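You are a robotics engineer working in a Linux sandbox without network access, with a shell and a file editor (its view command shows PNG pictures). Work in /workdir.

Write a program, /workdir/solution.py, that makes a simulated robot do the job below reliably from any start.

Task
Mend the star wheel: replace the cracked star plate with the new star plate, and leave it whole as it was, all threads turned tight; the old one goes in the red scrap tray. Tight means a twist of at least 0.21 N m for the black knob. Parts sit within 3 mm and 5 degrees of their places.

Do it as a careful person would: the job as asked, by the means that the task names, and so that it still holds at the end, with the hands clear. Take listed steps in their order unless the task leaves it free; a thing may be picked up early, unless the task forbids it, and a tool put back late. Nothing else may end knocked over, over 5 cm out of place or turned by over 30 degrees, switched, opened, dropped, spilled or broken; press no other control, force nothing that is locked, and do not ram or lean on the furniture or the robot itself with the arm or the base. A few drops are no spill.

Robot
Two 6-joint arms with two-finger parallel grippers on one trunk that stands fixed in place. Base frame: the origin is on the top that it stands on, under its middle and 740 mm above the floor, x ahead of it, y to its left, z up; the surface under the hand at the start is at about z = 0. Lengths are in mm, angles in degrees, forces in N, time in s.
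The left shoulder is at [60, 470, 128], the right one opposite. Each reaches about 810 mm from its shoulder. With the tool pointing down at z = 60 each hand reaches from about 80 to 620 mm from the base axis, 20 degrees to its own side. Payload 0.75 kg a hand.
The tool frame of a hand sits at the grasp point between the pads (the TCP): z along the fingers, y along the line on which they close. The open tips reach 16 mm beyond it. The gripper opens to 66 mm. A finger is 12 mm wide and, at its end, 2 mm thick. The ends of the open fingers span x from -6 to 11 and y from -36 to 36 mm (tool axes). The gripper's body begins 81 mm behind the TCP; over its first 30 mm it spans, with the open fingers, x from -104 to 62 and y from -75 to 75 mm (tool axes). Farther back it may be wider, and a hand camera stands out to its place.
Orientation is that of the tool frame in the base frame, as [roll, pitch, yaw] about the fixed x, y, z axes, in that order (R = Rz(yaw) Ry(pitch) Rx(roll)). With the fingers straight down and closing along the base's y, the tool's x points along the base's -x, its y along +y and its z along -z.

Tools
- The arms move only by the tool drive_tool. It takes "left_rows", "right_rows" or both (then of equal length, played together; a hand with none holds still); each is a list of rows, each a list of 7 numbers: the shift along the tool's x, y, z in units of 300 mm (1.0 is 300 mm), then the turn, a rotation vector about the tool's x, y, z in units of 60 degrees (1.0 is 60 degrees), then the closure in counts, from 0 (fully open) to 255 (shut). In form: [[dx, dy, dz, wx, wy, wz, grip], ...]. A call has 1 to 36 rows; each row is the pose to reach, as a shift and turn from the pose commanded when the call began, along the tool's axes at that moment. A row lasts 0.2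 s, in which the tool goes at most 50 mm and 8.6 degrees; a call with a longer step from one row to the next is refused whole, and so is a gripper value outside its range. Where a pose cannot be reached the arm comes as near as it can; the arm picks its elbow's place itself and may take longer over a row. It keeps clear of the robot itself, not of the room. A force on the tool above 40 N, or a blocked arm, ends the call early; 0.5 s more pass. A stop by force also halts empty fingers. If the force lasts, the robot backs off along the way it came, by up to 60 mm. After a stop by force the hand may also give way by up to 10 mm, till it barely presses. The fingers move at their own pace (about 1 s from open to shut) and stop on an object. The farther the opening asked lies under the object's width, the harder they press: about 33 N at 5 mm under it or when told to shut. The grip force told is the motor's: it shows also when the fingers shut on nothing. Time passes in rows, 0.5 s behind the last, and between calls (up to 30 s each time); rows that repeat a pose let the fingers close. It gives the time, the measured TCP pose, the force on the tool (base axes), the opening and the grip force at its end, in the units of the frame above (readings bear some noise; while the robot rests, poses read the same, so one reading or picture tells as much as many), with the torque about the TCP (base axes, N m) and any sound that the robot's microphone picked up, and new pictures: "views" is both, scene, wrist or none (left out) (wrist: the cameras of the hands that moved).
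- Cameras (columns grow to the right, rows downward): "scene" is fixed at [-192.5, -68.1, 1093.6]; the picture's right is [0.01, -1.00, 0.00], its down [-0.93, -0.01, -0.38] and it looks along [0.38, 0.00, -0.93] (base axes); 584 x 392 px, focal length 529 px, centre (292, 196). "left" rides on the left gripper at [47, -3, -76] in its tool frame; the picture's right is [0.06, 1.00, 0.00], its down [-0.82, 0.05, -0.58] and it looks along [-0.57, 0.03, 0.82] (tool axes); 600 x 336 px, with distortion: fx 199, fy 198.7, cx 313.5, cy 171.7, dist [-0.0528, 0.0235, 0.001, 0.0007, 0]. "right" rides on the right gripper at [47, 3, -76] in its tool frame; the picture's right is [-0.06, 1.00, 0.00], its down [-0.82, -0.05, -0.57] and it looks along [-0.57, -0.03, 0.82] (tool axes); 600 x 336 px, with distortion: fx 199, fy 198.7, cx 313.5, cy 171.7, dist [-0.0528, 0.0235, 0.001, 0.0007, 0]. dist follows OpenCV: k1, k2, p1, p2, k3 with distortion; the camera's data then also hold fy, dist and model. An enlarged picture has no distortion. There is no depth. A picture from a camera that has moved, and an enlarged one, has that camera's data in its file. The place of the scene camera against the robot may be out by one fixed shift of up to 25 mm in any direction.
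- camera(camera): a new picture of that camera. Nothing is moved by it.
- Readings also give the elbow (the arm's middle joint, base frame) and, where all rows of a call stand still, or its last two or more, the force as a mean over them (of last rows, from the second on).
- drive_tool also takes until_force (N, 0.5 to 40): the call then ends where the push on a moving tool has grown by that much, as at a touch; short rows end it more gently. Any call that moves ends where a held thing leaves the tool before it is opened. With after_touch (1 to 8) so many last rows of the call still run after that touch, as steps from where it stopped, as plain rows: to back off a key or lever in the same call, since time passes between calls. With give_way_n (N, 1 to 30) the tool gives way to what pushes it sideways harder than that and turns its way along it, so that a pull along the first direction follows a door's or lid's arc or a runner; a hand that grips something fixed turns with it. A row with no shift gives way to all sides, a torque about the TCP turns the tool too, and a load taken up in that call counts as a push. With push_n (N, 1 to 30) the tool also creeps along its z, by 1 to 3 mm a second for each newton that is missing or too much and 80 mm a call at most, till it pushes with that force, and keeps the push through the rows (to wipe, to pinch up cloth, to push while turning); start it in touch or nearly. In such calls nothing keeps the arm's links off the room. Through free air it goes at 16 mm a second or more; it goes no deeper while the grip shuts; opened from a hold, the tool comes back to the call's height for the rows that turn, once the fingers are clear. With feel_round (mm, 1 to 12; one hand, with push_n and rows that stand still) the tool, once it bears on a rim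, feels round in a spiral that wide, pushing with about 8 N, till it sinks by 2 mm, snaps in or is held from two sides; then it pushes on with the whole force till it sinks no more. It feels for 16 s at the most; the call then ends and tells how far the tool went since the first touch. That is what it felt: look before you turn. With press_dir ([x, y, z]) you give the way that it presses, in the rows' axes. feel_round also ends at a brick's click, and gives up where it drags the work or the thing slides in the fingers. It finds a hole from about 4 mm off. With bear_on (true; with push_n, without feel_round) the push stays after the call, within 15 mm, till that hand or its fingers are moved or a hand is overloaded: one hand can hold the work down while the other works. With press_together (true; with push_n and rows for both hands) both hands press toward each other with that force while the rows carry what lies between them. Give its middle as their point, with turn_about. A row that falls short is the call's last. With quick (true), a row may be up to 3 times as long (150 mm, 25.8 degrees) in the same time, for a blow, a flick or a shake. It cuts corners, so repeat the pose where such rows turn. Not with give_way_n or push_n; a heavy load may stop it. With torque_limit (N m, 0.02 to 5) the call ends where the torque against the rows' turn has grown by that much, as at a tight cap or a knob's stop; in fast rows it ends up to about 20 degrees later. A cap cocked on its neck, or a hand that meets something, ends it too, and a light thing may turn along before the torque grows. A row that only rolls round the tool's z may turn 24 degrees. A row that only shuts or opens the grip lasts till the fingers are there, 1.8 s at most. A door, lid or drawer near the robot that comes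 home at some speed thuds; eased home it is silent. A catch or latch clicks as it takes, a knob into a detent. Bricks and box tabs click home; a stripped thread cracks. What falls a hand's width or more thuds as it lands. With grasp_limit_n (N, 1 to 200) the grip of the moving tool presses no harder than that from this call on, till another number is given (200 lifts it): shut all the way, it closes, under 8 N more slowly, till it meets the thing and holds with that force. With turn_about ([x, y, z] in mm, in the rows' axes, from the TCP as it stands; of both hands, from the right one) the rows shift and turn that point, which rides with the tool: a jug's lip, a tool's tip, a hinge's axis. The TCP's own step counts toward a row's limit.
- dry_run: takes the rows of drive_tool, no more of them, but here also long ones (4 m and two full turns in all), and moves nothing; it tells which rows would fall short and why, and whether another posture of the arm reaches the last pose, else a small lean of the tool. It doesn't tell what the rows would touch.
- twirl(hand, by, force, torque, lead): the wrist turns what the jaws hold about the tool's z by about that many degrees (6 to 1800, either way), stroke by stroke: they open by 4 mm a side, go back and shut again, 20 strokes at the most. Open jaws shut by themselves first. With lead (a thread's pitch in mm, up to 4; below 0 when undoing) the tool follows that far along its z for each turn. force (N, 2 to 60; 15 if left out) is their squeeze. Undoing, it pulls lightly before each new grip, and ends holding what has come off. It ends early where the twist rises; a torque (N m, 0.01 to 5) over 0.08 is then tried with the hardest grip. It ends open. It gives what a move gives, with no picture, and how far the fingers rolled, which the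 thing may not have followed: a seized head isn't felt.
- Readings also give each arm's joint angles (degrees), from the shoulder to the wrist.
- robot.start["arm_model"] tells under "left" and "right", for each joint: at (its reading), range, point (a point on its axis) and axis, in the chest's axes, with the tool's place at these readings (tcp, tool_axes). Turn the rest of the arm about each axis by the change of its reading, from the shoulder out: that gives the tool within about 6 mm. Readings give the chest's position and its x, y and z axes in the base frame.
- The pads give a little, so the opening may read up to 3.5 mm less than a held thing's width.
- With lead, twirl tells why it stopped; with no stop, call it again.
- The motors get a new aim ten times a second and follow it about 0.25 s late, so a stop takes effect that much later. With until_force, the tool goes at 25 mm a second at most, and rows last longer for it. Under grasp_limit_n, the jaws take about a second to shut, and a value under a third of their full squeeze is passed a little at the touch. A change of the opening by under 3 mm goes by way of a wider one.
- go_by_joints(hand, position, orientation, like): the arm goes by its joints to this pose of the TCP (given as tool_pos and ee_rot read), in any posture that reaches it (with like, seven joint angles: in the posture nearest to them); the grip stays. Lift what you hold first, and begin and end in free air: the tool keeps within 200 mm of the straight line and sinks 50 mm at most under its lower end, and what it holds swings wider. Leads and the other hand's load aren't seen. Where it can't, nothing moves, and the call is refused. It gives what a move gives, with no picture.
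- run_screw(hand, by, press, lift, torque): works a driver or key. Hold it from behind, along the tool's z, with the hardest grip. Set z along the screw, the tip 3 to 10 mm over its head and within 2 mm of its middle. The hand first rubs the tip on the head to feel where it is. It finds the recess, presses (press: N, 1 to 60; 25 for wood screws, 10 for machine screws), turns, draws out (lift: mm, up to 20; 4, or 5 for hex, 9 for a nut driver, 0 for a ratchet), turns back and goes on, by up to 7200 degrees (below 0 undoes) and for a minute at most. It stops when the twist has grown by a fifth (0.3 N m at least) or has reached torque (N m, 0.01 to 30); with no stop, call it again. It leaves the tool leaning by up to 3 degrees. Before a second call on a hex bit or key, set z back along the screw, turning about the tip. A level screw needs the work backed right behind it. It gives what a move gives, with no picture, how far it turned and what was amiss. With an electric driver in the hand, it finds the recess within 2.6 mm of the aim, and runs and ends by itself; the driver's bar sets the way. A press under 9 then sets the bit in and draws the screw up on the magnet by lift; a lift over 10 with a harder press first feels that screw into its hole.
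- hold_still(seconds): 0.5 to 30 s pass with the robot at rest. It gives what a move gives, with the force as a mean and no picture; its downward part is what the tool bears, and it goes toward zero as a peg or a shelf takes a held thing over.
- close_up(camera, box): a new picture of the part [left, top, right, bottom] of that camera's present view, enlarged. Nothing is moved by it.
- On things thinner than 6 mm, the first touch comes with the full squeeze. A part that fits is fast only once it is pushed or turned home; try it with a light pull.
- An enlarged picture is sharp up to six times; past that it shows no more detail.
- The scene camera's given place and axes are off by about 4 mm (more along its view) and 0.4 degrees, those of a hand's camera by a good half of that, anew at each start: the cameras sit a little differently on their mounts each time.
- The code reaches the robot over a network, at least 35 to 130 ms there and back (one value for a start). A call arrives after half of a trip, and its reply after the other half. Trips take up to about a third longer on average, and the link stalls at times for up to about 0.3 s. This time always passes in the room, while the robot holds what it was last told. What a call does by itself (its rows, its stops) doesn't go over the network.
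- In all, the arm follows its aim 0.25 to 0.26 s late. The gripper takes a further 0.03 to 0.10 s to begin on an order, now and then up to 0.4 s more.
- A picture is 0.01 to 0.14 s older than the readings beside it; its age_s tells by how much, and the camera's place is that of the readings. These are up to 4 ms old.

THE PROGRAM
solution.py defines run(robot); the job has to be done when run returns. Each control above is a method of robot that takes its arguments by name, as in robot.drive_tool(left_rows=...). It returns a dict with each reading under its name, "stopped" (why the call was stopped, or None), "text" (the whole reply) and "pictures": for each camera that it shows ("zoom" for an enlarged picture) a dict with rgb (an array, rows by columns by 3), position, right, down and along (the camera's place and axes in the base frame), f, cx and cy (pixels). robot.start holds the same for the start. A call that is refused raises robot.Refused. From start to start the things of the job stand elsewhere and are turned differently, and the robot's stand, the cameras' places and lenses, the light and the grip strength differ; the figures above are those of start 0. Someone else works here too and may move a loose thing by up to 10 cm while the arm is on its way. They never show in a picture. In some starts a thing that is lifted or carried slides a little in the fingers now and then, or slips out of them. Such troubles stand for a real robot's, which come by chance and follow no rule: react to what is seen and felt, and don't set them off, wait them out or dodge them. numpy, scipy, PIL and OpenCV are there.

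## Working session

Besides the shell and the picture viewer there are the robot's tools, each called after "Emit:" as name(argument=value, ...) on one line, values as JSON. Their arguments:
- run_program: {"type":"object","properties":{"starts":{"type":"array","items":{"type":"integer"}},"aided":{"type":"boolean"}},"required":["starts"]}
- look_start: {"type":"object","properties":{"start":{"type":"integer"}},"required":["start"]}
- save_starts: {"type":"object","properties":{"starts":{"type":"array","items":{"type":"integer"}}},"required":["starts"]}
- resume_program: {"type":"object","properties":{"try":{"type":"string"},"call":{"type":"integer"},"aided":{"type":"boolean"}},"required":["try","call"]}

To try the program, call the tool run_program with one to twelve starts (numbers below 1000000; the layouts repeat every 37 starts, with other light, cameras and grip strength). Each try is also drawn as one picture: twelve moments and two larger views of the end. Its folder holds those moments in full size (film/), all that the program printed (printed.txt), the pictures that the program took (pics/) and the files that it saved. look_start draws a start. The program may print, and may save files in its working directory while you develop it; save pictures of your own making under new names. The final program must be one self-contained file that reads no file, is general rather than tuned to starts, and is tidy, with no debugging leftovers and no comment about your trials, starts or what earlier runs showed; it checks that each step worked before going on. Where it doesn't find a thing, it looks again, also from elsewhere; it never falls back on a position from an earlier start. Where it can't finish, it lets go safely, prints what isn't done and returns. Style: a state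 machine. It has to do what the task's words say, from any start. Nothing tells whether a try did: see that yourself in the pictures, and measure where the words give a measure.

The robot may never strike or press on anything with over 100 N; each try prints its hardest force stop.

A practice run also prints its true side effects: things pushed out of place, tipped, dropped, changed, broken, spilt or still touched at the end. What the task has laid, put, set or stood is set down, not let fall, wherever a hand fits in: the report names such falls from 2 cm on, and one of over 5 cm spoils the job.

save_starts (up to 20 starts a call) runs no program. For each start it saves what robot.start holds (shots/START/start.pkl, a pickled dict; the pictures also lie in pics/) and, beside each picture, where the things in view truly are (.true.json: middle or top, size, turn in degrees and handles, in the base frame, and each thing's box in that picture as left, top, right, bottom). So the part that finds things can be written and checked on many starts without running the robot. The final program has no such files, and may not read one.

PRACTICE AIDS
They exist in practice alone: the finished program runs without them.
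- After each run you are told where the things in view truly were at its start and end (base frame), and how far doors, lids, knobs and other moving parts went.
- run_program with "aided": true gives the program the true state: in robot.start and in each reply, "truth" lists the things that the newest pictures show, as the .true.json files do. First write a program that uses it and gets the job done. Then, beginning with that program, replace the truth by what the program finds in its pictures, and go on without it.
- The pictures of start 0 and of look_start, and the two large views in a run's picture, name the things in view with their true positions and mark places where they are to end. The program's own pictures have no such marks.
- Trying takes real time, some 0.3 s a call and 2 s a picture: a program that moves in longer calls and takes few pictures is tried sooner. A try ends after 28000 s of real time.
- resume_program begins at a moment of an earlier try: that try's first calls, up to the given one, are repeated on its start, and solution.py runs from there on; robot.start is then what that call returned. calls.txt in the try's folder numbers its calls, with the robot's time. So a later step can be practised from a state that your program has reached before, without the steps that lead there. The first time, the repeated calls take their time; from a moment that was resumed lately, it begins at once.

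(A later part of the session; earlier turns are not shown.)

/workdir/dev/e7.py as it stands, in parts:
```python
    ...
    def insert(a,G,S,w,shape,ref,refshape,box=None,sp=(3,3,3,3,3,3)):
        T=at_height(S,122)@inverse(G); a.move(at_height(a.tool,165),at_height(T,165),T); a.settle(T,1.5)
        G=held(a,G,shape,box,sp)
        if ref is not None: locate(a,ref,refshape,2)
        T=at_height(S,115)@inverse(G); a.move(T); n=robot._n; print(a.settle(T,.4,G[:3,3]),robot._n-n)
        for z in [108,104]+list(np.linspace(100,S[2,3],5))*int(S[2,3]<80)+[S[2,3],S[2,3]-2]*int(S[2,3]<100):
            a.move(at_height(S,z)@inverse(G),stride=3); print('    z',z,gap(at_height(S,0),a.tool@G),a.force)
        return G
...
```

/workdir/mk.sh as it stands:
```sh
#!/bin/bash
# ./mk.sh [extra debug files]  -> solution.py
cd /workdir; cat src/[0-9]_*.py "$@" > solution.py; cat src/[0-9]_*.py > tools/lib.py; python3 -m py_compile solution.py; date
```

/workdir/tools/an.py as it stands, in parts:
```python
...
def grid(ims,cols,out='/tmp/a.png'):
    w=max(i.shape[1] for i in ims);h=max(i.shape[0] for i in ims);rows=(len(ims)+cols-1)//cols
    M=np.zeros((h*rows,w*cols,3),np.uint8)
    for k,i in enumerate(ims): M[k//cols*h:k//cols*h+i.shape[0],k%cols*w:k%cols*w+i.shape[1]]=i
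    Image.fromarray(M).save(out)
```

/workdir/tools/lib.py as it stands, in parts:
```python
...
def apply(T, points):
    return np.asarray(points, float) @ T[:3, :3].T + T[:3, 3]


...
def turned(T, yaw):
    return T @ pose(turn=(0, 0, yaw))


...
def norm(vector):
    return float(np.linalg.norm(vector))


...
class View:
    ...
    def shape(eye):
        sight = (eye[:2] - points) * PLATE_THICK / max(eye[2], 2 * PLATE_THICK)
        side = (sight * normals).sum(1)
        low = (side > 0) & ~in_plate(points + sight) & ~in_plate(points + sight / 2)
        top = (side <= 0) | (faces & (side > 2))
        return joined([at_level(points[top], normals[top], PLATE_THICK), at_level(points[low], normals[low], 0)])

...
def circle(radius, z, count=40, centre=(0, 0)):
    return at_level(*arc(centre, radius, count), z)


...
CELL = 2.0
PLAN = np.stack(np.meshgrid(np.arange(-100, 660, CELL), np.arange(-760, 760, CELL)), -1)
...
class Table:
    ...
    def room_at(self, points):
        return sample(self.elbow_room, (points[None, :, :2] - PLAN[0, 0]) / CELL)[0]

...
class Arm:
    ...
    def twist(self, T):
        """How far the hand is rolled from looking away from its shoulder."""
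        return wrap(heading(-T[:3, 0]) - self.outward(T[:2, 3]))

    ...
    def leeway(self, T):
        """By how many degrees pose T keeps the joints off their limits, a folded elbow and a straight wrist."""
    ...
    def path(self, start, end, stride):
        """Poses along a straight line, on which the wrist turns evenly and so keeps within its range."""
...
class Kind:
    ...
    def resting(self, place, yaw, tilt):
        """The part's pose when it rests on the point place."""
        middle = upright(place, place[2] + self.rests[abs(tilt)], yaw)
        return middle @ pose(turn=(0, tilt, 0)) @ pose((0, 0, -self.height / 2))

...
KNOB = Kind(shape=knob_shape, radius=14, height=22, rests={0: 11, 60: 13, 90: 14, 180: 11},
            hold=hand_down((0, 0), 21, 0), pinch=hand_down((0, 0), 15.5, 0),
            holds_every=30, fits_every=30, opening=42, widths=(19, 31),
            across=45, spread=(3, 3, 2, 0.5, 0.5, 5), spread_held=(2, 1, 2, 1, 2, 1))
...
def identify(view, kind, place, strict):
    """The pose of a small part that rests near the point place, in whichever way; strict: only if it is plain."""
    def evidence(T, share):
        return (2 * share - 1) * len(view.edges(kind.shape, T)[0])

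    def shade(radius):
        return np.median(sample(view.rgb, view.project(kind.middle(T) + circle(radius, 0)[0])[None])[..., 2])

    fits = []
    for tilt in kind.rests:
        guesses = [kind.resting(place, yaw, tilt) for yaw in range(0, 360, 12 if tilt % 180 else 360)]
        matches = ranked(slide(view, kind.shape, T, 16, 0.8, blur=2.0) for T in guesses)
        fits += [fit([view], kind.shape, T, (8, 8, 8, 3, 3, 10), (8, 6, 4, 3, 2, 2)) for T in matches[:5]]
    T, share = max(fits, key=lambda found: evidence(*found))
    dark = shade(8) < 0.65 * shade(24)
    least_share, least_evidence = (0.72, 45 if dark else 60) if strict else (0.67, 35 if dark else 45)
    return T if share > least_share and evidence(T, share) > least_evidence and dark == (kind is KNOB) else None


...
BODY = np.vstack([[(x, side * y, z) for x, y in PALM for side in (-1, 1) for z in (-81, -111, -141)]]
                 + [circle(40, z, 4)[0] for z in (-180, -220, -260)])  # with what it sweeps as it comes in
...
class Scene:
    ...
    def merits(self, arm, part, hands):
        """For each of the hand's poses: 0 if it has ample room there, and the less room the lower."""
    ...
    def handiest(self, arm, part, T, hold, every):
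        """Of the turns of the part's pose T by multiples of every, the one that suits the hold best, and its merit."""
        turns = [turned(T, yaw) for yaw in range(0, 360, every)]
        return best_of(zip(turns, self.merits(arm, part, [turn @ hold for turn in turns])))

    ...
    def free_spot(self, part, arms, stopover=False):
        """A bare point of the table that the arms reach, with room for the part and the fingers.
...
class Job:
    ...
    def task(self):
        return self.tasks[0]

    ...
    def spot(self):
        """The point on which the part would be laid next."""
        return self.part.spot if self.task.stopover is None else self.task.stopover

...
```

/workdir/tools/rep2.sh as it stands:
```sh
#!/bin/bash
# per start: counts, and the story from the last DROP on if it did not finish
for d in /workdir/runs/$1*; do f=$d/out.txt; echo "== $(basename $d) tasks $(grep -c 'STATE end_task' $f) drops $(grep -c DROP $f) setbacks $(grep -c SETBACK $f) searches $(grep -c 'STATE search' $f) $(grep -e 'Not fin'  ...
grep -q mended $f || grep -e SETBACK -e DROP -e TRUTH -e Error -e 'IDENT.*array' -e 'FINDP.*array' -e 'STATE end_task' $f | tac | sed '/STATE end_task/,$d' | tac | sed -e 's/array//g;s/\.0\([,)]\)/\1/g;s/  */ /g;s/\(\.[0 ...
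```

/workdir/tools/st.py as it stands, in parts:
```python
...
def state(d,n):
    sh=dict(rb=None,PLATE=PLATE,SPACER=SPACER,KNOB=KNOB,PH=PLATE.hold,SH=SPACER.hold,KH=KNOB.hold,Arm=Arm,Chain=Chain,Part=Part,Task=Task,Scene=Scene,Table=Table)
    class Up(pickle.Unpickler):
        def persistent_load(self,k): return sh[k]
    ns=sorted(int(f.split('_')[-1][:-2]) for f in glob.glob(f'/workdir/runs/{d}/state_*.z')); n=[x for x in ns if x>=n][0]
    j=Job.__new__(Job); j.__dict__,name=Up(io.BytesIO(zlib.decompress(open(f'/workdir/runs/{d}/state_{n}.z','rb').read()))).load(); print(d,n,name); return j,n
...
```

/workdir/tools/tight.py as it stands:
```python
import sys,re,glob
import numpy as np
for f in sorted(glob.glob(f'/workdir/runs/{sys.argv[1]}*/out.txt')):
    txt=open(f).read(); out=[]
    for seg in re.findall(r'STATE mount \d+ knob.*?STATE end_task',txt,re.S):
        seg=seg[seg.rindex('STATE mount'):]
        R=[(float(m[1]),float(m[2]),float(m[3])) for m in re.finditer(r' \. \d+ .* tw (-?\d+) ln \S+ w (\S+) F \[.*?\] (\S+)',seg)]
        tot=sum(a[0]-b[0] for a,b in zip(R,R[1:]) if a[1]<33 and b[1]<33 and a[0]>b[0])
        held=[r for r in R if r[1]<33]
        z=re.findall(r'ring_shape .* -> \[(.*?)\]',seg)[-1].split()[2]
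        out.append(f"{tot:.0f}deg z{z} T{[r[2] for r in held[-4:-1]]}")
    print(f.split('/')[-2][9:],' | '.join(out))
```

```bash
cd /workdir && ./mk.sh; tools/rep2.sh 040 40 170; grep -H SETBACK runs/040_start2{0,1}[0-79]/out.txt | cut -c1-200; python3 tools/tight.py 040
```

```text
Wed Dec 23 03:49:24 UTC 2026
== 040_start200 tasks 17 drops 0 setbacks 0 searches 0 The star wheel is mended, and the cracked plate is in the sc
== 040_start201 tasks 17 drops 0 setbacks 1 searches 1 The star wheel is mended, and the cracked plate is in the sc
== 040_start203 tasks 17 drops 0 setbacks 0 searches 0 The star wheel is mended, and the cracked plate is in the sc
== 040_start211 tasks 17 drops 0 setbacks 1 searches 2 The star wheel is mended, and the cracked plate is in the sc
== 040_start212 tasks 17 drops 0 setbacks 0 searches 1 The star wheel is mended, and the cracked plate is in the sc
== 040_start213 tasks 17 drops 0 setbacks 0 searches 0 The star wheel is mended, and the cracked plate is in the sc
== 040_start214 tasks 17 drops 0 setbacks 1 searches 1 The star wheel is mended, and the cracked plate is in the sc
== 040_start215 tasks 17 drops 0 setbacks 1 searches 0 The star wheel is mended, and the cracked plate is in the sc
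== 040_start216 tasks 17 drops 0 setbacks 0 searches 0 The star wheel is mended, and the cracked plate is in the sc
== 040_start217 tasks 17 drops 0 setbacks 0 searches 1 The star wheel is mended, and the cracked plate is in the sc
== 040_start218 tasks 15 drops 0 setbacks 0 searches 0 Not finished: too many attempts. Left to do: knob to the whe
== 040_start219 tasks 17 drops 0 setbacks 0 searches 0 The star wheel is mended, and the cracked plate is in the sc
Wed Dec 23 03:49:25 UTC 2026
runs/040_start201/out.txt:SETBACK 488 stopped in row 4 (left hand): the force on the tool changed by as much as w ['mount', 'slide_on', 'touch_down']
runs/040_start211/out.txt:SETBACK 490 stopped in row 15 (left hand): the held thing left the tool; the commanded  ['mount', 'travel', 'move']
runs/040_start214/out.txt:SETBACK 594 stopped in row 4 (left hand): the force on the tool changed by as much as w ['mount', 'slide_on', 'touch_down']
runs/040_start215/out.txt:SETBACK 478 stopped in row 7 (left hand): the force on the tool changed by as much as w ['mount', 'slide_on', 'touch_down']
200 2135deg z100.74 T[0.3, 0.39, 0.45] | 2130deg z101.05 T[0.35, 0.42, 0.49] | 2139deg z101.13 T[0.37, 0.45, 0.48]
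201 2452deg z100.99 T[0.38, 0.42, 0.46] | 2140deg z101.05 T[0.38, 0.44, 0.45] | 2138deg z101.07 T[0.35, 0.44, 0.46]
203 2133deg z101.19 T[0.39, 0.4, 0.47] | 2135deg z101.04 T[0.37, 0.42, 0.43] | 2136deg z101.3 T[0.32, 0.39, 0.45]
211 2134deg z100.73 T[0.37, 0.41, 0.44] | 2133deg z100.76 T[0.34, 0.38, 0.46] | 2135deg z100.6 T[0.35, 0.41, 0.49]
212 2135deg z100.44 T[0.36, 0.42, 0.47] | 2133deg z100.6 T[0.34, 0.39, 0.45] | 2132deg z100.61 T[0.39, 0.43, 0.53]
213 2127deg z101.14 T[0.41, 0.42, 0.44] | 2134deg z101.25 T[0.37, 0.49, 0.54] | 2148deg z101.44 T[0.38, 0.44, 0.46]
214 2146deg z100.69 T[0.4, 0.4, 0.49] | 2129deg z101.02 T[0.38, 0.42, 0.44] | 2134deg z100.62 T[0.38, 0.41, 0.46]
215 2142deg z100.87 T[0.34, 0.43, 0.42] | 2134deg z100.98 T[0.37, 0.45, 0.5] | 2134deg z100.85 T[0.39, 0.41, 0.5]
216 2124deg z101.32 T[0.36, 0.38, 0.47] | 2133deg z100.94 T[0.36, 0.39, 0.45] | 2139deg z101.09 T[0.35, 0.44, 0.47]
217 2136deg z101.09 T[0.35, 0.46, 0.47] | 2131deg z101.49 T[0.31, 0.42, 0.43] | 2136deg z101.16 T[0.32, 0.41, 0.46]
218 2132deg z100.99 T[0.38, 0.43, 0.45] | 2133deg z101.44 T[0.4, 0.4, 0.44]
219 2136deg z101.06 T[0.39, 0.39, 0.49] | 2134deg z101.19 T[0.37, 0.45, 0.52] | 2141deg z101.31 T[0.37, 0.47, 0.45]
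```

```bash
cd /workdir && f=runs/040_start218/out.txt; n=$(grep -n 'STATE end_task' $f | tail -1 | cut -d: -f1); tail -n +$n $f | grep -v '^      \.' | cut -c1-150 | head -70; tail -n +$n $f | grep STATE | awk '{print $2}' | sort | uniq -c
```

```text
STATE end_task 793 knob to the wheel  
STATE begin_task 793 knob to the wheel  
STATE take 793 knob to the wheel  
STATE pick 793 knob to the wheel  (array([194.71, 261.19,  10.1 ]), 0, 'hold', 36)
    seek 213 sight_part knob_shape 0.92 [-0.68 -2.04  1.67 -0.78  0.3  -0.09] -> [194.04 259.15   0.77] 0.8
    seek 214 sight_part knob_shape 0.94 [-0.49  0.07 -0.13 -0.11  0.04 -0.  ] -> [193.55 259.22   0.64] 0.9
STATE lift 807 knob to the wheel  
    seek 215 sight_load knob_shape 0.92 [ 0.26 -0.13 -0.25  0.09  0.13 -0.06] -> [12.8   0.06 24.08] 35.9
STATE lay 809 knob to the wheel [196. 262.   0.] 
    seek 216 sight_load knob_shape 0.91 [-0.03  0.02  0.05 -0.06 -0.01  0.04] -> [12.77  0.09 24.14] 35.9
    seek 217 sight_part knob_shape 0.92 [ 0.69 -2.47  0.19 -0.69  0.19 -0.02] -> [196.69 259.53   0.19] 0.7
STATE begin_task 821 knob to the wheel  
STATE take 821 knob to the wheel  
STATE pick 821 knob to the wheel  (array([196.73, 259.66,  11.19]), 1, 'hold', 36)
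    seek 218 sight_part knob_shape 0.91 [ 0.36  0.11  0.17 -0.12  0.13 -0.12] -> [197.05 259.64   0.36] 0.9
    seek 219 sight_part knob_shape 0.93 [-0.27  0.09  0.46 -0.13 -0.04  0.13] -> [196.78 259.73   0.83] 1.0
STATE lift 828 knob to the wheel  
    seek 220 sight_load knob_shape 0.94 [ 0.17  0.13  0.01 -0.01 -0.02  0.01] -> [13.78  0.05 25.35] 35.9
STATE lay 830 knob to the wheel [196. 262.   0.] 
    seek 221 sight_load knob_shape 0.94 [-0.03  0.01  0.03 -0.    0.03  0.  ] -> [13.75  0.06 25.38] 36.0
    seek 222 sight_part knob_shape 0.9 [ 3.83 -3.31  0.54 -0.74  0.27 -0.02] -> [199.83 258.69   0.54] 0.8
STATE begin_task 842 knob to the wheel  
STATE take 842 knob to the wheel  
STATE pick 842 knob to the wheel  (array([199.88, 258.83,  11.54]), 1, 'hold', 36)
    seek 223 sight_part knob_shape 0.88 [ 0.23  0.23 -0.09 -0.13  0.07 -0.04] -> [200.07 258.93   0.45] 0.9
    seek 224 sight_part knob_shape 0.86 [-0.36  0.23  0.19 -0.04 -0.05  0.09] -> [199.7  259.15   0.64] 1.0
STATE lift 852 knob to the wheel  
    seek 225 sight_load knob_shape 0.92 [-0.03 -0.63  0.01  0.08  0.   -0.06] -> [14.42  0.16 25.37] 36.2
STATE lay 854 knob to the wheel [196. 262.   0.] 
    seek 226 sight_load knob_shape 0.95 [-0.03  0.03  0.04 -0.04  0.05  0.03] -> [14.39  0.19 25.42] 36.2
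    seek 227 sight_part knob_shape 0.86 [ 1.8  -1.87  0.5  -0.63  0.24 -0.  ] -> [197.8  260.13   0.5 ] 0.7
STATE begin_task 866 knob to the wheel  
STATE take 866 knob to the wheel  
STATE pick 866 knob to the wheel  (array([197.85, 260.26,  11.5 ]), 1, 'hold', 36)
    seek 228 sight_part knob_shape 0.88 [ 0.39  0.01 -0.08 -0.22  0.12 -0.05] -> [198.19 260.15   0.42] 0.9
    seek 229 sight_part knob_shape 0.9 [-0.32  0.11  0.29 -0.09 -0.03  0.1 ] -> [197.87 260.26   0.71] 1.0
STATE lift 876 knob to the wheel  
    seek 230 sight_load knob_shape 0.9 [ 0.23 -0.66  0.16  0.15  0.04 -0.11] -> [13.74  0.05 24.86] 36.0
STATE lay 878 knob to the wheel [196. 262.   0.] 
    seek 231 sight_load knob_shape 0.9 [-0.04  0.01  0.06  0.   -0.   -0.  ] -> [13.7   0.06 24.91] 36.0
    seek 232 sight_part knob_shape 0.89 [ 4.63  0.23  0.45 -0.68  0.27 -0.03] -> [200.63 262.23   0.45] 0.7
STATE begin_task 890 knob to the wheel  
STATE take 890 knob to the wheel  
STATE pick 890 knob to the wheel  (array([200.68, 262.36,  11.45]), 1, 'hold', 36)
    seek 233 sight_part knob_shape 0.93 [ 0.15  0.18  0.02 -0.11  0.16 -0.14] -> [200.78 262.41   0.47] 0.9
    seek 234 sight_part knob_shape 0.89 [-0.02 -0.08  0.44 -0.08 -0.16  0.28] -> [200.75 262.33   0.92] 0.9
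STATE lift 901 knob to the wheel  
    seek 235 sight_load knob_shape 0.89 [ 0.16 -0.3   0.1  -0.15  0.13  0.11] -> [13.68  0.15 24.95] 36.1
STATE lay 903 knob to the wheel [196. 262.   0.] 
    seek 236 sight_load knob_shape 0.93 [-0.04  0.01  0.07  0.02  0.03 -0.02] -> [13.64  0.16 25.02] 36.1
    seek 237 sight_part knob_shape 0.9 [-0.64 -0.67  0.44 -0.81  0.18 -0.01] -> [195.36 261.33   0.44] 0.8
STATE begin_task 913 knob to the wheel  
STATE take 913 knob to the wheel  
STATE pick 913 knob to the wheel  (array([195.4 , 261.49,  11.44]), 1, 'hold', 36)
    seek 238 sight_part knob_shape 0.9 [ 0.17  0.25  0.01 -0.03  0.17 -0.23] -> [195.53 261.58   0.45] 0.9
    seek 239 sight_part knob_shape 0.88 [-0.08  0.03  0.3  -0.03 -0.06  0.1 ] -> [195.45 261.61   0.75] 0.9
STATE lift 920 knob to the wheel  
    seek 240 sight_load knob_shape 0.92 [-1.03  0.65  0.49  0.18 -0.31 -0.13] -> [12.91 -0.08 24.65] 35.7
STATE lay 922 knob to the wheel [196. 262.   0.] 
    seek 241 sight_load knob_shape 0.91 [-0.04  0.02  0.02 -0.05 -0.01  0.04] -> [12.87 -0.07 24.67] 35.7
    seek 242 sight_part knob_shape 0.88 [ 2.17  0.76  0.49 -0.69  0.13  0.  ] -> [198.17 262.76   0.49] 0.7
STATE begin_task 934 knob to the wheel  
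STATE take 934 knob to the wheel  
STATE pick 934 knob to the wheel  (array([198.19, 262.89,  11.49]), 1, 'hold', 36)
    seek 243 sight_part knob_shape 0.87 [ 0.3  -0.24 -0.03 -0.14  0.12 -0.13] -> [198.46 262.52   0.45] 0.9
    seek 244 sight_part knob_shape 0.89 [-0.14  0.41  0.23 -0.09 -0.02  0.07] -> [198.32 262.92   0.68] 1.0
STATE lift 941 knob to the wheel  
    seek 245 sight_load knob_shape 0.91 [ 0.35  0.28 -0.24 -0.14  0.21  0.1 ] -> [11.69 -0.02 24.15] 35.5
STATE lay 943 knob to the wheel [196. 262.   0.] 
    seek 246 sight_load knob_shape 0.92 [-0.05  0.04  0.05 -0.08  0.01  0.05] -> [11.65  0.03 24.2 ] 35.5
     25 begin_task
      1 end_task
      1 give_up
     24 lay
     24 lift
     24 pick
     24 take
```

```bash
cd /workdir && cat tools/st.py; cat src/6_parts.py | sed -n 1,85p; ls runs/040_start218/state_* | head -40 | tr '\n' ' '; grep 'STATE lay' runs/040_start218/out.txt | head -9
```

```text
import sys; sys.path.insert(0,'/workdir/tools')
from an import *
import lib,zlib,io,time
def state(d,n):
    sh=dict(rb=None,PLATE=PLATE,SPACER=SPACER,KNOB=KNOB,PH=PLATE.hold,SH=SPACER.hold,KH=KNOB.hold,Arm=Arm,Chain=Chain,Part=Part,Task=Task,Scene=Scene,Table=Table)
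    class Up(pickle.Unpickler):
        def persistent_load(self,k): return sh[k]
    ns=sorted(int(f.split('_')[-1][:-2]) for f in glob.glob(f'/workdir/runs/{d}/state_*.z')); n=[x for x in ns if x>=n][0]
    j=Job.__new__(Job); j.__dict__,name=Up(io.BytesIO(zlib.decompress(open(f'/workdir/runs/{d}/state_{n}.z','rb').read()))).load(); print(d,n,name); return j,n
if __name__=='__main__':
  for d,n,p in (('020_start12',386,(190,264)),('020_start20',355,(107,69)),('020_start13',623,(125,103))):
    j,n=state(d,n); L=loadlog(d)
    for e in [e for e in L if e['by']=='search' and e['n']>n][:4]:
        t=time.time(); l=sorted(j.scene.leads(e['v'],j.part),key=lambda l:-l[1]); print('  ',len(l),[(i,x[0],round(x[1],2)) for i,x in enumerate(l) if norm(x[0][:2]-p)<14],round(time.time()-t,1))
  for d,n in (('020_start5',700),('020_start13',790),('020_start7',380),('020_start2',520)):
    j,n=state(d,n); sc,a,p=j.scene,j.arm,j.part; p.failed=(); p.spot=sc.free_spot(p,[a,a],True)
    T,h=sc.choose_hold(a,p); H=T@h; pl2,m2=sc.placing(a,p,h,p.spot)
    print('  ',p.name,p.middle,'axis',T[:3,2],'z',H[:3,2],'y',H[:3,1],'merit',round(sc.merits(a,p,[H])[0]),'-> tilt',round(np.degrees(np.arccos(pl2[2,2]))),round(m2))
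# ---------------------------------------------------------------------------
# The parts, and how to find one that is not where it was
# ---------------------------------------------------------------------------

LOWER_SEAT, SPACER_SEAT, UPPER_SEAT, KNOB_SEAT = 50.0, 60.0, 92.0, 102.0
THREAD_START = 109.0  # a loose knob's underside rests at this height
STAND_TOP = 24.0
FINGER_END = np.array([3.5, 0, 11.5])  # the point of the tool at which the fingers' ends pinch


@dataclass(frozen=True, eq=False)
class Kind:
    shape: Callable
    radius: float
    height: float
    rests: dict  # the height of its middle for each tilt at which it can rest
    hold: np.ndarray  # the hand's usual pose on the part
    pinch: np.ndarray  # where the fingers' ends take it in a slanted hold
    holds_every: int  # after so many degrees about the part's axis it can be held the same way
    fits_every: int  # and after so many it fits its seat again
    opening: float
    widths: tuple  # what the gripper reads when it holds the part
    across: float | None  # how much of it an enlarged picture is to show
    spread: tuple  # how far it may be from where it is thought to lie
    spread_held: tuple  # the same in the hand

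    def slanted(self, tip):
        """A hold with the hand tipped from the part's axis by so many degrees."""
        return self.pinch @ pose(turn=(0, tip, 0)) @ pose(-FINGER_END)

    def endwise(self):
        """A hold by both ends, for a part that has rolled against something."""
        return pose((0, 0, self.height / 2), np.full(3, 120 / np.sqrt(3))) @ pose(-FINGER_END)

    def resting(self, place, yaw, tilt):
        """The part's pose when it rests on the point place."""
        middle = upright(place, place[2] + self.rests[abs(tilt)], yaw)
        return middle @ pose(turn=(0, tilt, 0)) @ pose((0, 0, -self.height / 2))

    def middle(self, T):
        return apply(T, (0, 0, self.height / 2))


PLATE = Kind(shape=plate_shape(), radius=PLATE_RADIUS, height=PLATE_THICK, rests={0: 5},
             hold=hand_down((61, 0), 18.5, 180), pinch=hand_down((64, 0), 8.5, 180),
             holds_every=60, fits_every=120, opening=52, widths=(35, 42),
             across=None, spread=(9, 9, 4, 1, 1, 5), spread_held=(3, 3, 3, 3, 3, 3))
SPACER = Kind(shape=spacer_shape, radius=10, height=32, rests={0: 16, 90: 10},
              hold=hand_down((3, 0), 22, 0), pinch=hand_down((0, 0), 19, 0),
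              holds_every=30, fits_every=30, opening=42, widths=(15, 33),
              across=60, spread=(5, 5, 2, 0.5, 0.5, 5), spread_held=(3, 1, 3, 1, 3, 1))
KNOB = Kind(shape=knob_shape, radius=14, height=22, rests={0: 11, 60: 13, 90: 14, 180: 11},
            hold=hand_down((0, 0), 21, 0), pinch=hand_down((0, 0), 15.5, 0),
            holds_every=30, fits_every=30, opening=42, widths=(19, 31),
            across=45, spread=(3, 3, 2, 0.5, 0.5, 5), spread_held=(2, 1, 2, 1, 2, 1))


@dataclass(eq=False)
class Part:
    name: str
    kind: Kind
    pose: np.ndarray  # where it last was
    seat: np.ndarray  # its place on the wheel
    spot: np.ndarray | None = None  # the point on which it is laid aside
    grip: np.ndarray | None = None  # its pose in the hand
    failed: tuple = ()  # the poses in which the hand has not got hold of it
    proven: tuple = ()  # and those in which it has taken it or set it down

    @property
    def middle(self):
        return self.kind.middle(self.pose)

    @property
    def standing(self):
        return self.pose[2, 2] > 0 and lean(self.pose) < 10

    @property
    def on_studs(self):
        return self.standing and norm(gap(self.seat, self.pose)[:2]) < 8 and self.pose[2, 3] < STUD_TOP + 8

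    @property
    def seated(self):
        return self.on_studs and self.pose[2, 3] < self.seat[2, 3] + 3


runs/040_start218/state_1020.z runs/040_start218/state_1048.z runs/040_start218/state_1069.z runs/040_start218/state_1091.z runs/040_start218/state_1113.z runs/040_start218/state_1136.z runs/040_start218/state_1162.z runs/040_start218/state_1186.z runs/040_start218/state_1206.z runs/040_start218/state_1227.z runs/040_start218/state_1251.z runs/040_start218/state_1274.z runs/040_start218/state_129.z runs/040_start218/state_1299.z runs/040_start218/state_1324.z runs/040_start218/state_1349.z runs/040_start218/state_204.z runs/040_start218/state_283.z runs/040_start218/state_309.z runs/040_start218/state_340.z runs/040_start218/state_369.z runs/040_start218/state_397.z runs/040_start218/state_444.z runs/040_start218/state_485.z runs/040_start218/state_51.z runs/040_start218/state_518.z runs/040_start218/state_548.z runs/040_start218/state_581.z runs/040_start218/state_616.z runs/040_start218/state_708.z runs/040_start218/state_793.z runs/040_start218/state_821.z runs/040_start218/state_842.z runs/040_start218/state_866.z runs/040_start218/state_890.z runs/040_start218/state_913.z runs/040_start218/state_934.z runs/040_start218/state_955.z runs/040_start218/state_975.z runs/040_start218/state_994.z STATE lay 117 knob to the table [196. 262.   0.] 
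STATE lay 192 knob to the table [188. 338.   0.] 
STATE lay 272 knob to the table [214. 574.   0.] 
STATE lay 299 blue plate to the table [280. 474.   0.] 
STATE lay 328 spacer to the table [332. 582.   0.] 
STATE lay 358 spacer to the table [178. 614.   0.] 
STATE lay 386 spacer to the table [266. 592.   0.] 
STATE lay 809 knob to the wheel [196. 262.   0.] 
STATE lay 830 knob to the wheel [196. 262.   0.] 
```

View /workdir/runs/040_start218/film.png

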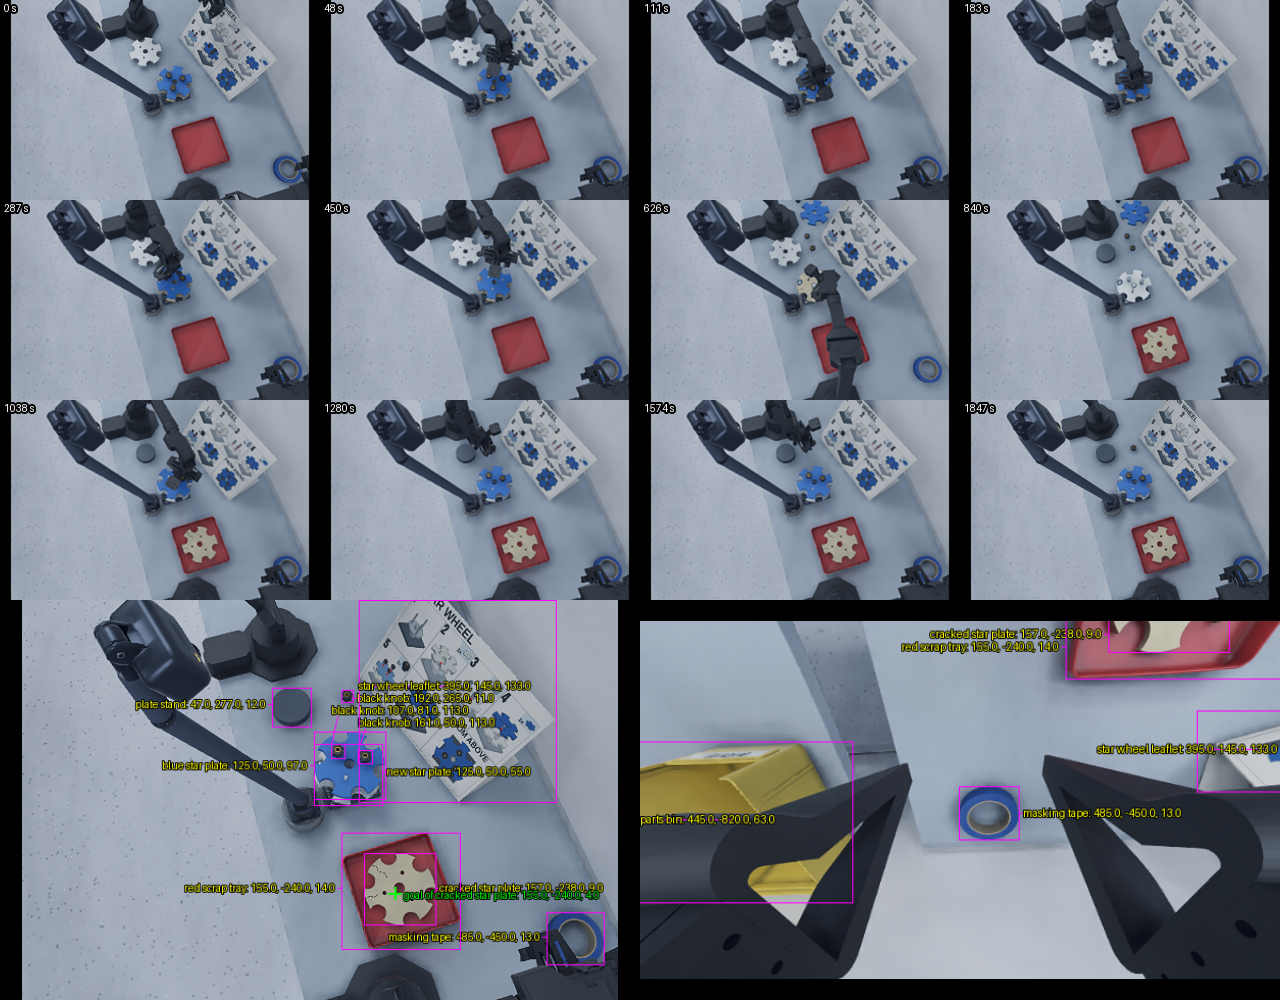

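```bash
cd /workdir && cat > /tmp/c7.py <<'E'
import sys; sys.path.insert(0,'/workdir/tools')
from st import *
j,n=state('040_start218',793); sc,a,p=j.scene,j.arm,j.part
print('proven',[(T[:3,3],round(a.twist(T))) for T in p.proven],sc.merits(a,p,p.proven))
H=[turned(p.pose,y)@KNOB.hold for y in range(0,360,30)]
for h,m in zip(H,sc.merits(a,p,H)): print(round(a.twist(h)),round(m),round(sc.table.room_at(apply(h,BODY)).min()),round(a.leeway(h)))
print('stopover',sc.free_spot(p,[a,a],True))
ims=[]
import os
for d in ['040_start218']+[os.path.basename(x) for x in glob.glob('/workdir/runs/040_start2*') if x[-3:] in('200','214','219','217','212')]:
    j,n=state(d,0); sc=j.scene
    im=np.zeros(PLAN.shape[:2]+(3,),np.uint8); im[sc.table.elbow_room>0]=(70,70,70); im[sc.table.bare]=(160,160,160)
    for q in sc.upper: cv2.circle(im,np.round((q.spot[:2]-PLAN[0,0])/CELL).astype(int).tolist(),int(q.kind.radius/2),(255,0,0),-1)
    ims.append(np.ascontiguousarray(im.transpose(1,0,2)[::-1,::-1][:,:480]))
grid(ims,3)
E
python3 /tmp/c7.py
cat > /tmp/c8.py <<'E'
import sys; sys.path.insert(0,'/workdir/tools')
from st import *
import os,contextlib
for d in sorted(glob.glob('/workdir/runs/03[5-7]_start*')+glob.glob('/workdir/runs/040_start*')):
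    d=os.path.basename(d)
    with contextlib.redirect_stdout(None): j,n=state(d,0)
    sc=j.scene; a=j.task.arm; out=[]
    for q in sc.upper: q.pose=q.kind.resting(q.spot,0,0)
    for q in sc.upper:
        T,m=sc.handiest(a,q,q.pose,q.kind.hold,30); out.append((round(m),round(sc.table.room_at(apply(T@q.kind.hold,BODY)).min())))
    print(d,int(d.split('start')[1])%37,sorted(out)[:3])
E
python3 /tmp/c8.py | sort -t'(' -k2 -n | head -12
```

```text
040_start218 793 begin_task
proven [(array([193.83, 260.4 ,  20.19]), 116)] [-223.11]
-3 -492 -20 30
27 -783 -33 30
57 -1097 -47 30
87 -1096 -47 30
117 -333 -13 30
147 -492 -19 28
177 -3698 -20 -2
-153 -300 -11 22
-123 -235 -8 30
-93 -253 -9 30
-63 -347 -13 30
-33 -481 -19 30
stopover [340. 478.   0.]
040_start218 51 begin_task
040_start212 51 begin_task
040_start217 51 begin_task
040_start214 51 begin_task
040_start200 51 begin_task
040_start219 51 begin_task
040_start218 33 [(-271, -9), (-81, 3), (-58, 0)]
035_start160 12 [(-108, -2), (-30, 16), (-29, 78)]
035_start166 18 [(-64, 0), (-30, 16), (-29, 67)]
037_start197 12 [(-55, 1), (-49, 6), (-32, 14)]
037_start156 8 [(-50, 4), (-28, 93), (-24, 32)]
035_start161 13 [(-37, 13), (-29, 53), (-21, 41)]
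040_start203 18 [(-33, 17), (-29, 65), (-28, 33)]
037_start198 13 [(-31, 16), (-29, 109), (-21, 54)]
040_start201 16 [(-31, 82), (-27, 15), (-27, 28)]
035_start163 15 [(-30, 109), (-24, 14), (-23, 45)]
035_start164 16 [(-30, 111), (-24, 39), (-22, 16)]
035_start167 19 [(-30, 89), (-22, 27), (-21, 15)]
```

View /tmp/a.png

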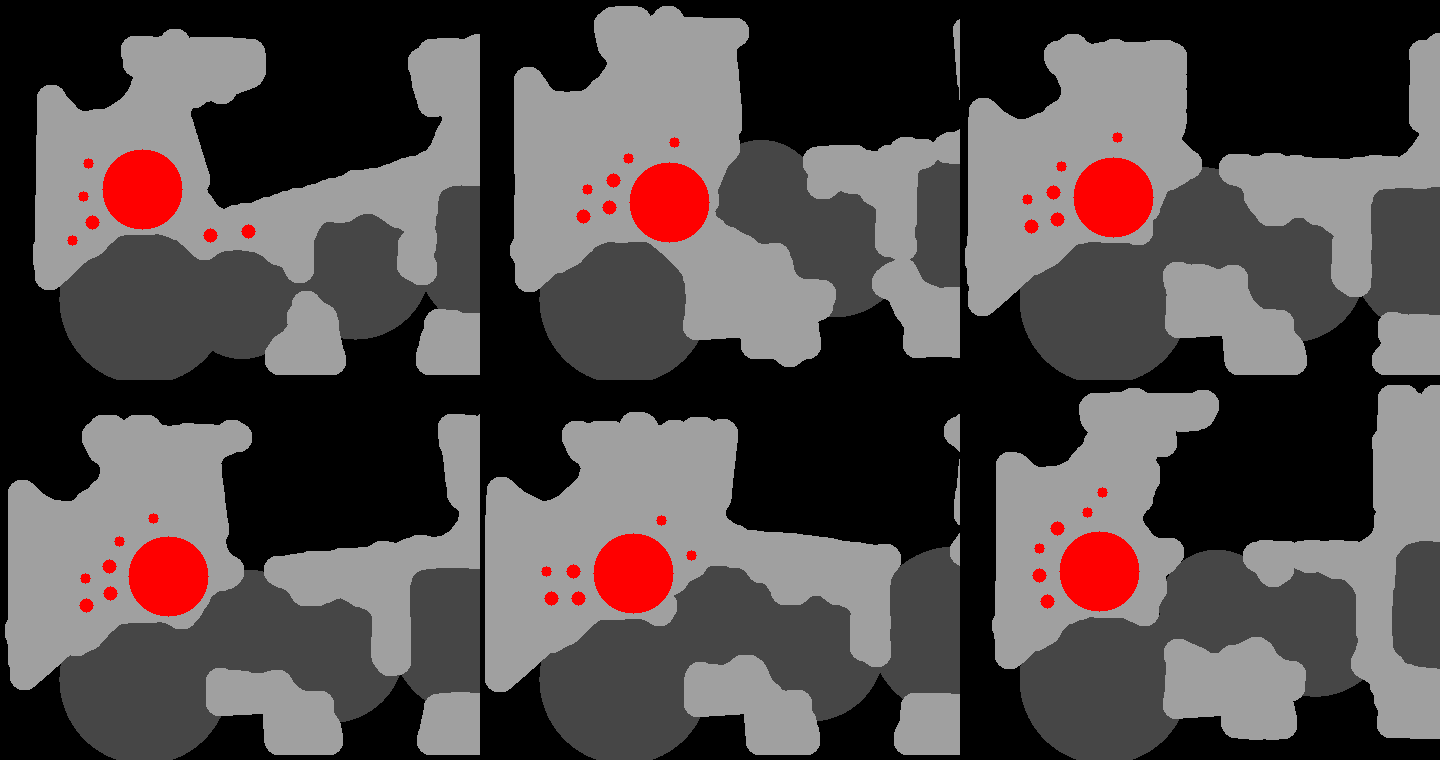

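```bash
cd /workdir && for s in 201:488 214:594 215:478; do f=runs/040_start${s%:*}/out.txt; echo == $s; grep -B9 -A12 "SETBACK ${s#*:}" $f | cut -c1-140; done
```

```text
== 201:488
      . 481 768.4 l [145.23 101.45 134.32] tw 17 ln 0.8 w 37.5 F [-0.4, 0.5, -0.4] -0.04
      . 482 769.4 l [145.83 102.25 133.52] tw 17 ln 0.8 w 37.5 F [0.1, -2.6, 0.3] 0.05
      . 483 770.5 l [146.65 101.17 133.19] tw 17 ln 0.6 w 37.6 F [1.4, -0.2, 0.5] 0.0
      . 484 771.5 l [146.65 101.17 133.09] tw 17 ln 0.6 w 37.6 F [1.1, -0.8, -0.2] 0.02
      . 485 772.6 l [146.45 101.46 132.71] tw 17 ln 0.7 w 37.6 F [0.4, -0.2, -1.3] -0.04
      . 486 774.0 l [145.57 102.49 120.09] tw 17 ln 0.6 w 37.6 F [1.0, -1.7, 1.3] 0.01
    seek 137 sight_load shape 0.96 [-0.11 -0.14 -0.58  0.06 -0.63  0.08] -> [-60.69   0.05  18.67] 0.6
      . 488 775.8 l [145.6  102.44 111.41] tw 17 ln 0.9 w 37.8 F [1.8, -5.7, -6.9] 0.03
   !! 488 775.8 left [145.6  102.44 111.41] 37.8 ['stopped in row 4 (left hand): the force on the tool changed by as much as was asked; the 
SETBACK 488 stopped in row 4 (left hand): the force on the tool changed by as much as w ['mount', 'slide_on', 'touch_down']
STATE recover 488 new plate to the wheel  
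Setback: stopped in row 4 (left hand): the force on the tool changed by as much as was asked; the commanded pose now lies on the row's line,
      . 489 776.8 l [145.47 102.41 115.03] tw 17 ln 1.3 w 37.8 F [1.0, -3.7, -5.7] 0.0
      . 490 777.6 l [145.66 102.2  116.03] tw 17 ln 1.4 w 37.8 F [0.9, -6.1, -7.5] 0.0
      . 491 778.5 l [145.64 102.18 118.53] tw 17 ln 1.6 w 37.5 F [1.0, -5.8, -5.7] 0.0
STATE lift 491 new plate to the wheel  
      . 492 780.7 l [145.97 103.96 148.45] tw 17 ln 2.9 w 37.5 F [0.2, -1.0, -5.0] 0.04
    seek 138 sight_load shape 0.35 [-0.51 -0.66  1.13  0.2  -0.83  1.17] -> [-61.2  -0.6  19.8] 1.4
    seek 138 sight_load shape 0.29 [ 4.78 -0.24  1.86  0.19  0.24  0.18] -> [-57.74  -0.19  13.  ] 7.3
    seek 138 sight_load shape 0.64 [-7.82  0.82  1.07  0.07 -4.12 -0.08] -> [-65.78   0.88  27.  ] 2.3
    seek 138 sight_load shape 0.23 [-0.39  0.06 -0.21  0.34 -2.2   1.14] -> [-63.8    0.12   3.22] 16.8
    seek 138 sight_load shape 0.25 [-4.83  0.18 -1.49 -0.32  1.31 -0.04] -> [-59.2    0.23  31.31] 14.7
== 214:594
      . 587 887.9 l [104.05  69.35 136.45] tw 114 ln 1.0 w 17.8 F [0.1, -1.0, 2.5] 0.04
      . 588 888.9 l [105.05  69.68 135.84] tw 114 ln 1.3 w 17.8 F [0.0, 0.8, 0.6] 0.03
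      . 589 890.0 l [105.64  71.25 134.36] tw 114 ln 1.4 w 17.8 F [-1.4, 5.4, -1.6] -0.04
      . 590 891.0 l [105.6   68.24 138.35] tw 114 ln 1.2 w 17.8 F [-1.1, 4.9, -3.5] -0.04
      . 591 892.1 l [105.8   68.66 138.54] tw 114 ln 1.4 w 17.8 F [-0.5, 1.7, -1.9] -0.03
      . 592 893.5 l [106.88  68.3  129.42] tw 114 ln 1.7 w 17.8 F [0.1, 0.3, 4.1] 0.02
    seek 161 sight_load spacer_shape 0.97 [ 0.01 -0.02 -0.07  0.04 -0.06 -0.  ] -> [ 1.89  0.08 22.39] 1.2
      . 594 895.1 l [106.84  70.4  121.03] tw 114 ln 2.3 w 17.8 F [0.8, -0.6, -4.0] -0.02
   !! 594 895.1 left [106.84  70.4  121.03] 17.8 ['stopped in row 4 (left hand): the force on the tool changed by as much as was asked; the 
SETBACK 594 stopped in row 4 (left hand): the force on the tool changed by as much as w ['mount', 'slide_on', 'touch_down']
STATE recover 594 spacer to the wheel  
Setback: stopped in row 4 (left hand): the force on the tool changed by as much as was asked; the commanded pose now lies on the row's line,
      . 595 896.1 l [107.03  70.29 122.94] tw 114 ln 2.3 w 17.8 F [0.8, -0.6, -3.8] 0.04
      . 596 897.0 l [107.02  70.29 124.65] tw 114 ln 2.4 w 17.8 F [0.6, -0.8, -4.1] 0.0
      . 597 897.8 l [106.91  70.09 126.56] tw 114 ln 2.6 w 17.8 F [1.3, -1.2, -4.1] 0.02
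STATE lift 597 spacer to the wheel  
      . 598 899.7 l [106.34  68.87 153.01] tw 114 ln 2.5 w 17.8 F [0.3, -0.9, -2.9] 0.01
    seek 162 sight_load spacer_shape 0.97 [-0.1   0.13 -0.08 -0.75 -0.48  0.01] -> [ 1.79  0.2  22.31] 0.9
STATE mount 599 spacer to the wheel  
      . 600 900.7 l [106.1   65.74 154.77] tw 114 ln 0.7 w 17.8 F [-0.1, -8.3, 0.4] -0.02
      . 601 901.8 l [104.19  69.04 148.24] tw 114 ln 0.8 w 17.8 F [0.3, -5.8, 1.4] -0.02
      . 602 902.8 l [105.3   69.89 147.01] tw 114 ln 1.2 w 17.8 F [-0.2, -8.0, 0.5] -0.02
== 215:478
      . 471 717.2 l [206.79 101.32 135.33] tw -53 ln 0.5 w 37.4 F [1.6, -1.5, -4.1] 0.0
      . 472 718.2 l [208.39 101.64 135.61] tw -53 ln 0.2 w 37.4 F [0.7, -1.0, -3.3] 0.01
      . 473 719.3 l [208.28 101.94 135.81] tw -53 ln 0.1 w 37.4 F [-0.6, -2.1, -2.9] -0.03
      . 474 720.3 l [205.99 101.71 135.85] tw -52 ln 0.7 w 37.4 F [-0.3, 0.8, -3.9] -0.02
      . 475 721.3 l [207.28 102.23 136.02] tw -53 ln 0.3 w 37.4 F [-0.6, 0.5, -3.2] 0.03
      . 476 722.7 l [208.34 101.44 126.44] tw -53 ln 0.8 w 37.4 F [0.5, 0.8, 2.6] 0.0
    seek 139 sight_load shape 0.99 [ 0.01  0.03  0.09 -0.01  0.07 -0.03] -> [-60.56   0.25  20.89] 0.7
      . 478 724.9 l [207.98 102.76 113.04] tw -53 ln 1.0 w 37.6 F [-2.2, 4.3, -3.2] 0.04
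   !! 478 724.9 left [207.98 102.76 113.04] 37.6 ['stopped in row 7 (left hand): the force on the tool changed by as much as was asked; the 
SETBACK 478 stopped in row 7 (left hand): the force on the tool changed by as much as w ['mount', 'slide_on', 'touch_down']
STATE recover 478 new plate to the wheel  
Setback: stopped in row 7 (left hand): the force on the tool changed by as much as was asked; the commanded pose now lies on the row's line,
      . 479 725.9 l [207.68 102.85 113.45] tw -53 ln 1.0 w 37.6 F [-0.5, 1.7, -2.0] -0.02
      . 480 726.7 l [207.26 102.94 116.44] tw -53 ln 0.8 w 37.6 F [-1.6, 4.6, -2.4] 0.02
STATE lift 480 new plate to the wheel  
      . 481 728.9 l [207.77 102.59 142.63] tw -53 ln 1.2 w 37.6 F [-0.3, -1.5, -5.3] 0.01
    seek 140 sight_load shape 0.37 [-2.6  -0.4   2.86  1.26 -3.41 -0.61] -> [-63.16  -0.16  23.75] 3.0
    seek 140 sight_load shape 0.99 [ 1.55 -0.28  0.06  0.51  0.32  0.23] -> [-61.1   -0.04  13.41] 6.0
STATE mount 482 new plate to the wheel  
      . 483 730.1 l [205.85  97.3  149.61] tw -52 ln 5.7 w 37.6 F [-0.6, 6.8, -2.7] -0.02
      . 484 731.2 l [209.45  99.82 147.78] tw -53 ln 6.1 w 37.6 F [2.5, -7.4, 0.0] -0.01
      . 485 732.2 l [205.43 100.2  144.51] tw -52 ln 5.8 w 37.6 F [2.4, -7.3, -0.2] 0.03
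```

```bash
cd /workdir && cat > /tmp/c9.py <<'E'
import sys; sys.path.insert(0,'/workdir/tools')
from st import *
import os,contextlib,inspect,textwrap
src=textwrap.dedent(inspect.getsource(Scene.free_spot))
F={}
for r in (60,72,80):
    ns={}; exec(src.replace('else 60)',f'else {r})'),lib.__dict__,ns); F[r]=ns['free_spot']
done=set()
for d in sorted(glob.glob('/workdir/runs/03[2-7]_start*')+glob.glob('/workdir/runs/040_start*'),reverse=True):
    d=os.path.basename(d); lay=int(d.split('start')[1])%37
    if lay in done: continue
    try:
        with contextlib.redirect_stdout(None): j,n=state(d,0)
    except Exception: continue
    done.add(lay); res=[]
    for r,f in F.items():
        with contextlib.redirect_stdout(None): j,n=state(d,0)
        sc=j.scene; a=j.task.arm; out=[]
        for q in sc.upper: q.spot=None
        for q in sorted(sc.upper,key=lambda q:-q.kind.radius): q.spot=f(sc,q,[a])
        for q in sc.upper: q.pose=q.kind.resting(q.spot,0,0)
        for q in sc.upper:
            T,m=sc.handiest(a,q,q.pose,q.kind.hold,30); out.append((round(m),round(sc.table.room_at(apply(T@q.kind.hold,BODY)).min())))
        gapm=min(norm(p.spot-q.spot)-q.kind.radius-p.kind.radius for p in sc.upper for q in sc.upper if p is not q)
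        res.append((min(out),round(gapm),int(max(q.spot[0] for q in sc.upper))))
    print(lay,d,*res,flush=True)
E
python3 /tmp/c9.py | sort -n
```

```text
0 037_start148 ((-29, 61), 26, 428) ((-29, 61), 26, 428) ((-29, 61), 26, 428)
1 036_start149 ((-29, 105), 26, 372) ((-29, 105), 26, 372) ((-29, 105), 26, 372)
2 036_start150 ((-28, 172), 25, 358) ((-28, 172), 25, 358) ((-28, 172), 25, 358)
3 037_start151 ((-28, 101), 25, 344) ((-28, 101), 25, 344) ((-28, 101), 25, 344)
4 037_start152 ((-29, 147), 26, 360) ((-29, 147), 26, 360) ((-29, 147), 26, 360)
5 037_start153 ((-28, 109), 26, 374) ((-28, 109), 26, 374) ((-28, 109), 26, 374)
6 037_start154 ((-30, 105), 26, 412) ((-30, 105), 26, 412) ((-30, 105), 26, 412)
7 037_start155 ((-30, 20), 26, 392) ((-30, 20), 26, 392) ((-30, 20), 26, 392)
8 037_start156 ((-50, 4), 26, 398) ((-28, 93), 26, 398) ((-28, 93), 26, 398)
9 037_start157 ((-29, 162), 26, 344) ((-29, 162), 26, 344) ((-29, 162), 26, 344)
10 037_start158 ((-29, 95), 26, 290) ((-29, 95), 26, 290) ((-29, 95), 26, 290)
11 037_start159 ((-29, 148), 26, 374) ((-29, 148), 26, 374) ((-29, 148), 26, 374)
12 037_start197 ((-55, 1), 26, 434) ((-49, 6), 26, 434) ((-31, 15), 26, 434)
13 037_start198 ((-31, 16), 26, 416) ((-31, 16), 26, 416) ((-29, 109), 26, 416)
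14 035_start162 ((-28, 138), 26, 374) ((-28, 138), 26, 374) ((-28, 138), 26, 374)
15 040_start200 ((-30, 103), 26, 378) ((-30, 103), 26, 378) ((-30, 103), 26, 378)
16 040_start201 ((-31, 82), 26, 390) ((-31, 82), 26, 390) ((-31, 82), 26, 390)
17 036_start17 ((-30, 21), 26, 390) ((-30, 21), 26, 390) ((-30, 21), 26, 390)
18 040_start203 ((-33, 17), 26, 428) ((-33, 17), 26, 428) ((-29, 65), 26, 428)
19 036_start167 ((-30, 89), 26, 354) ((-30, 89), 26, 354) ((-30, 89), 26, 354)
20 036_start57 ((-29, 111), 26, 342) ((-29, 111), 26, 342) ((-29, 111), 26, 342)
21 036_start21 ((-29, 79), 25, 292) ((-29, 79), 25, 292) ((-29, 79), 25, 292)
22 035_start170 ((-29, 148), 26, 310) ((-29, 148), 26, 310) ((-29, 148), 26, 310)
23 035_start171 ((-29, 86), 26, 342) ((-29, 86), 26, 342) ((-29, 86), 26, 342)
26 040_start211 ((-28, 165), 25, 332) ((-28, 165), 25, 332) ((-28, 165), 25, 332)
27 040_start212 ((-30, 101), 26, 374) ((-30, 101), 26, 374) ((-30, 101), 26, 374)
28 040_start213 ((-29, 65), 25, 384) ((-29, 65), 25, 384) ((-29, 65), 25, 384)
29 040_start214 ((-29, 27), 26, 382) ((-29, 27), 26, 382) ((-29, 27), 26, 382)
30 040_start215 ((-28, 115), 26, 394) ((-28, 115), 26, 394) ((-28, 115), 26, 394)
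31 040_start216 ((-28, 69), 26, 388) ((-28, 69), 26, 388) ((-28, 69), 26, 388)
32 040_start217 ((-30, 112), 26, 384) ((-30, 112), 26, 384) ((-30, 112), 26, 384)
33 040_start218 ((-271, -9), 26, 332) ((-51, 4), 25, 372) ((-85, 5), 25, 398)
34 040_start219 ((-30, 16), 26, 434) ((-30, 16), 26, 434) ((-30, 16), 26, 434)
```

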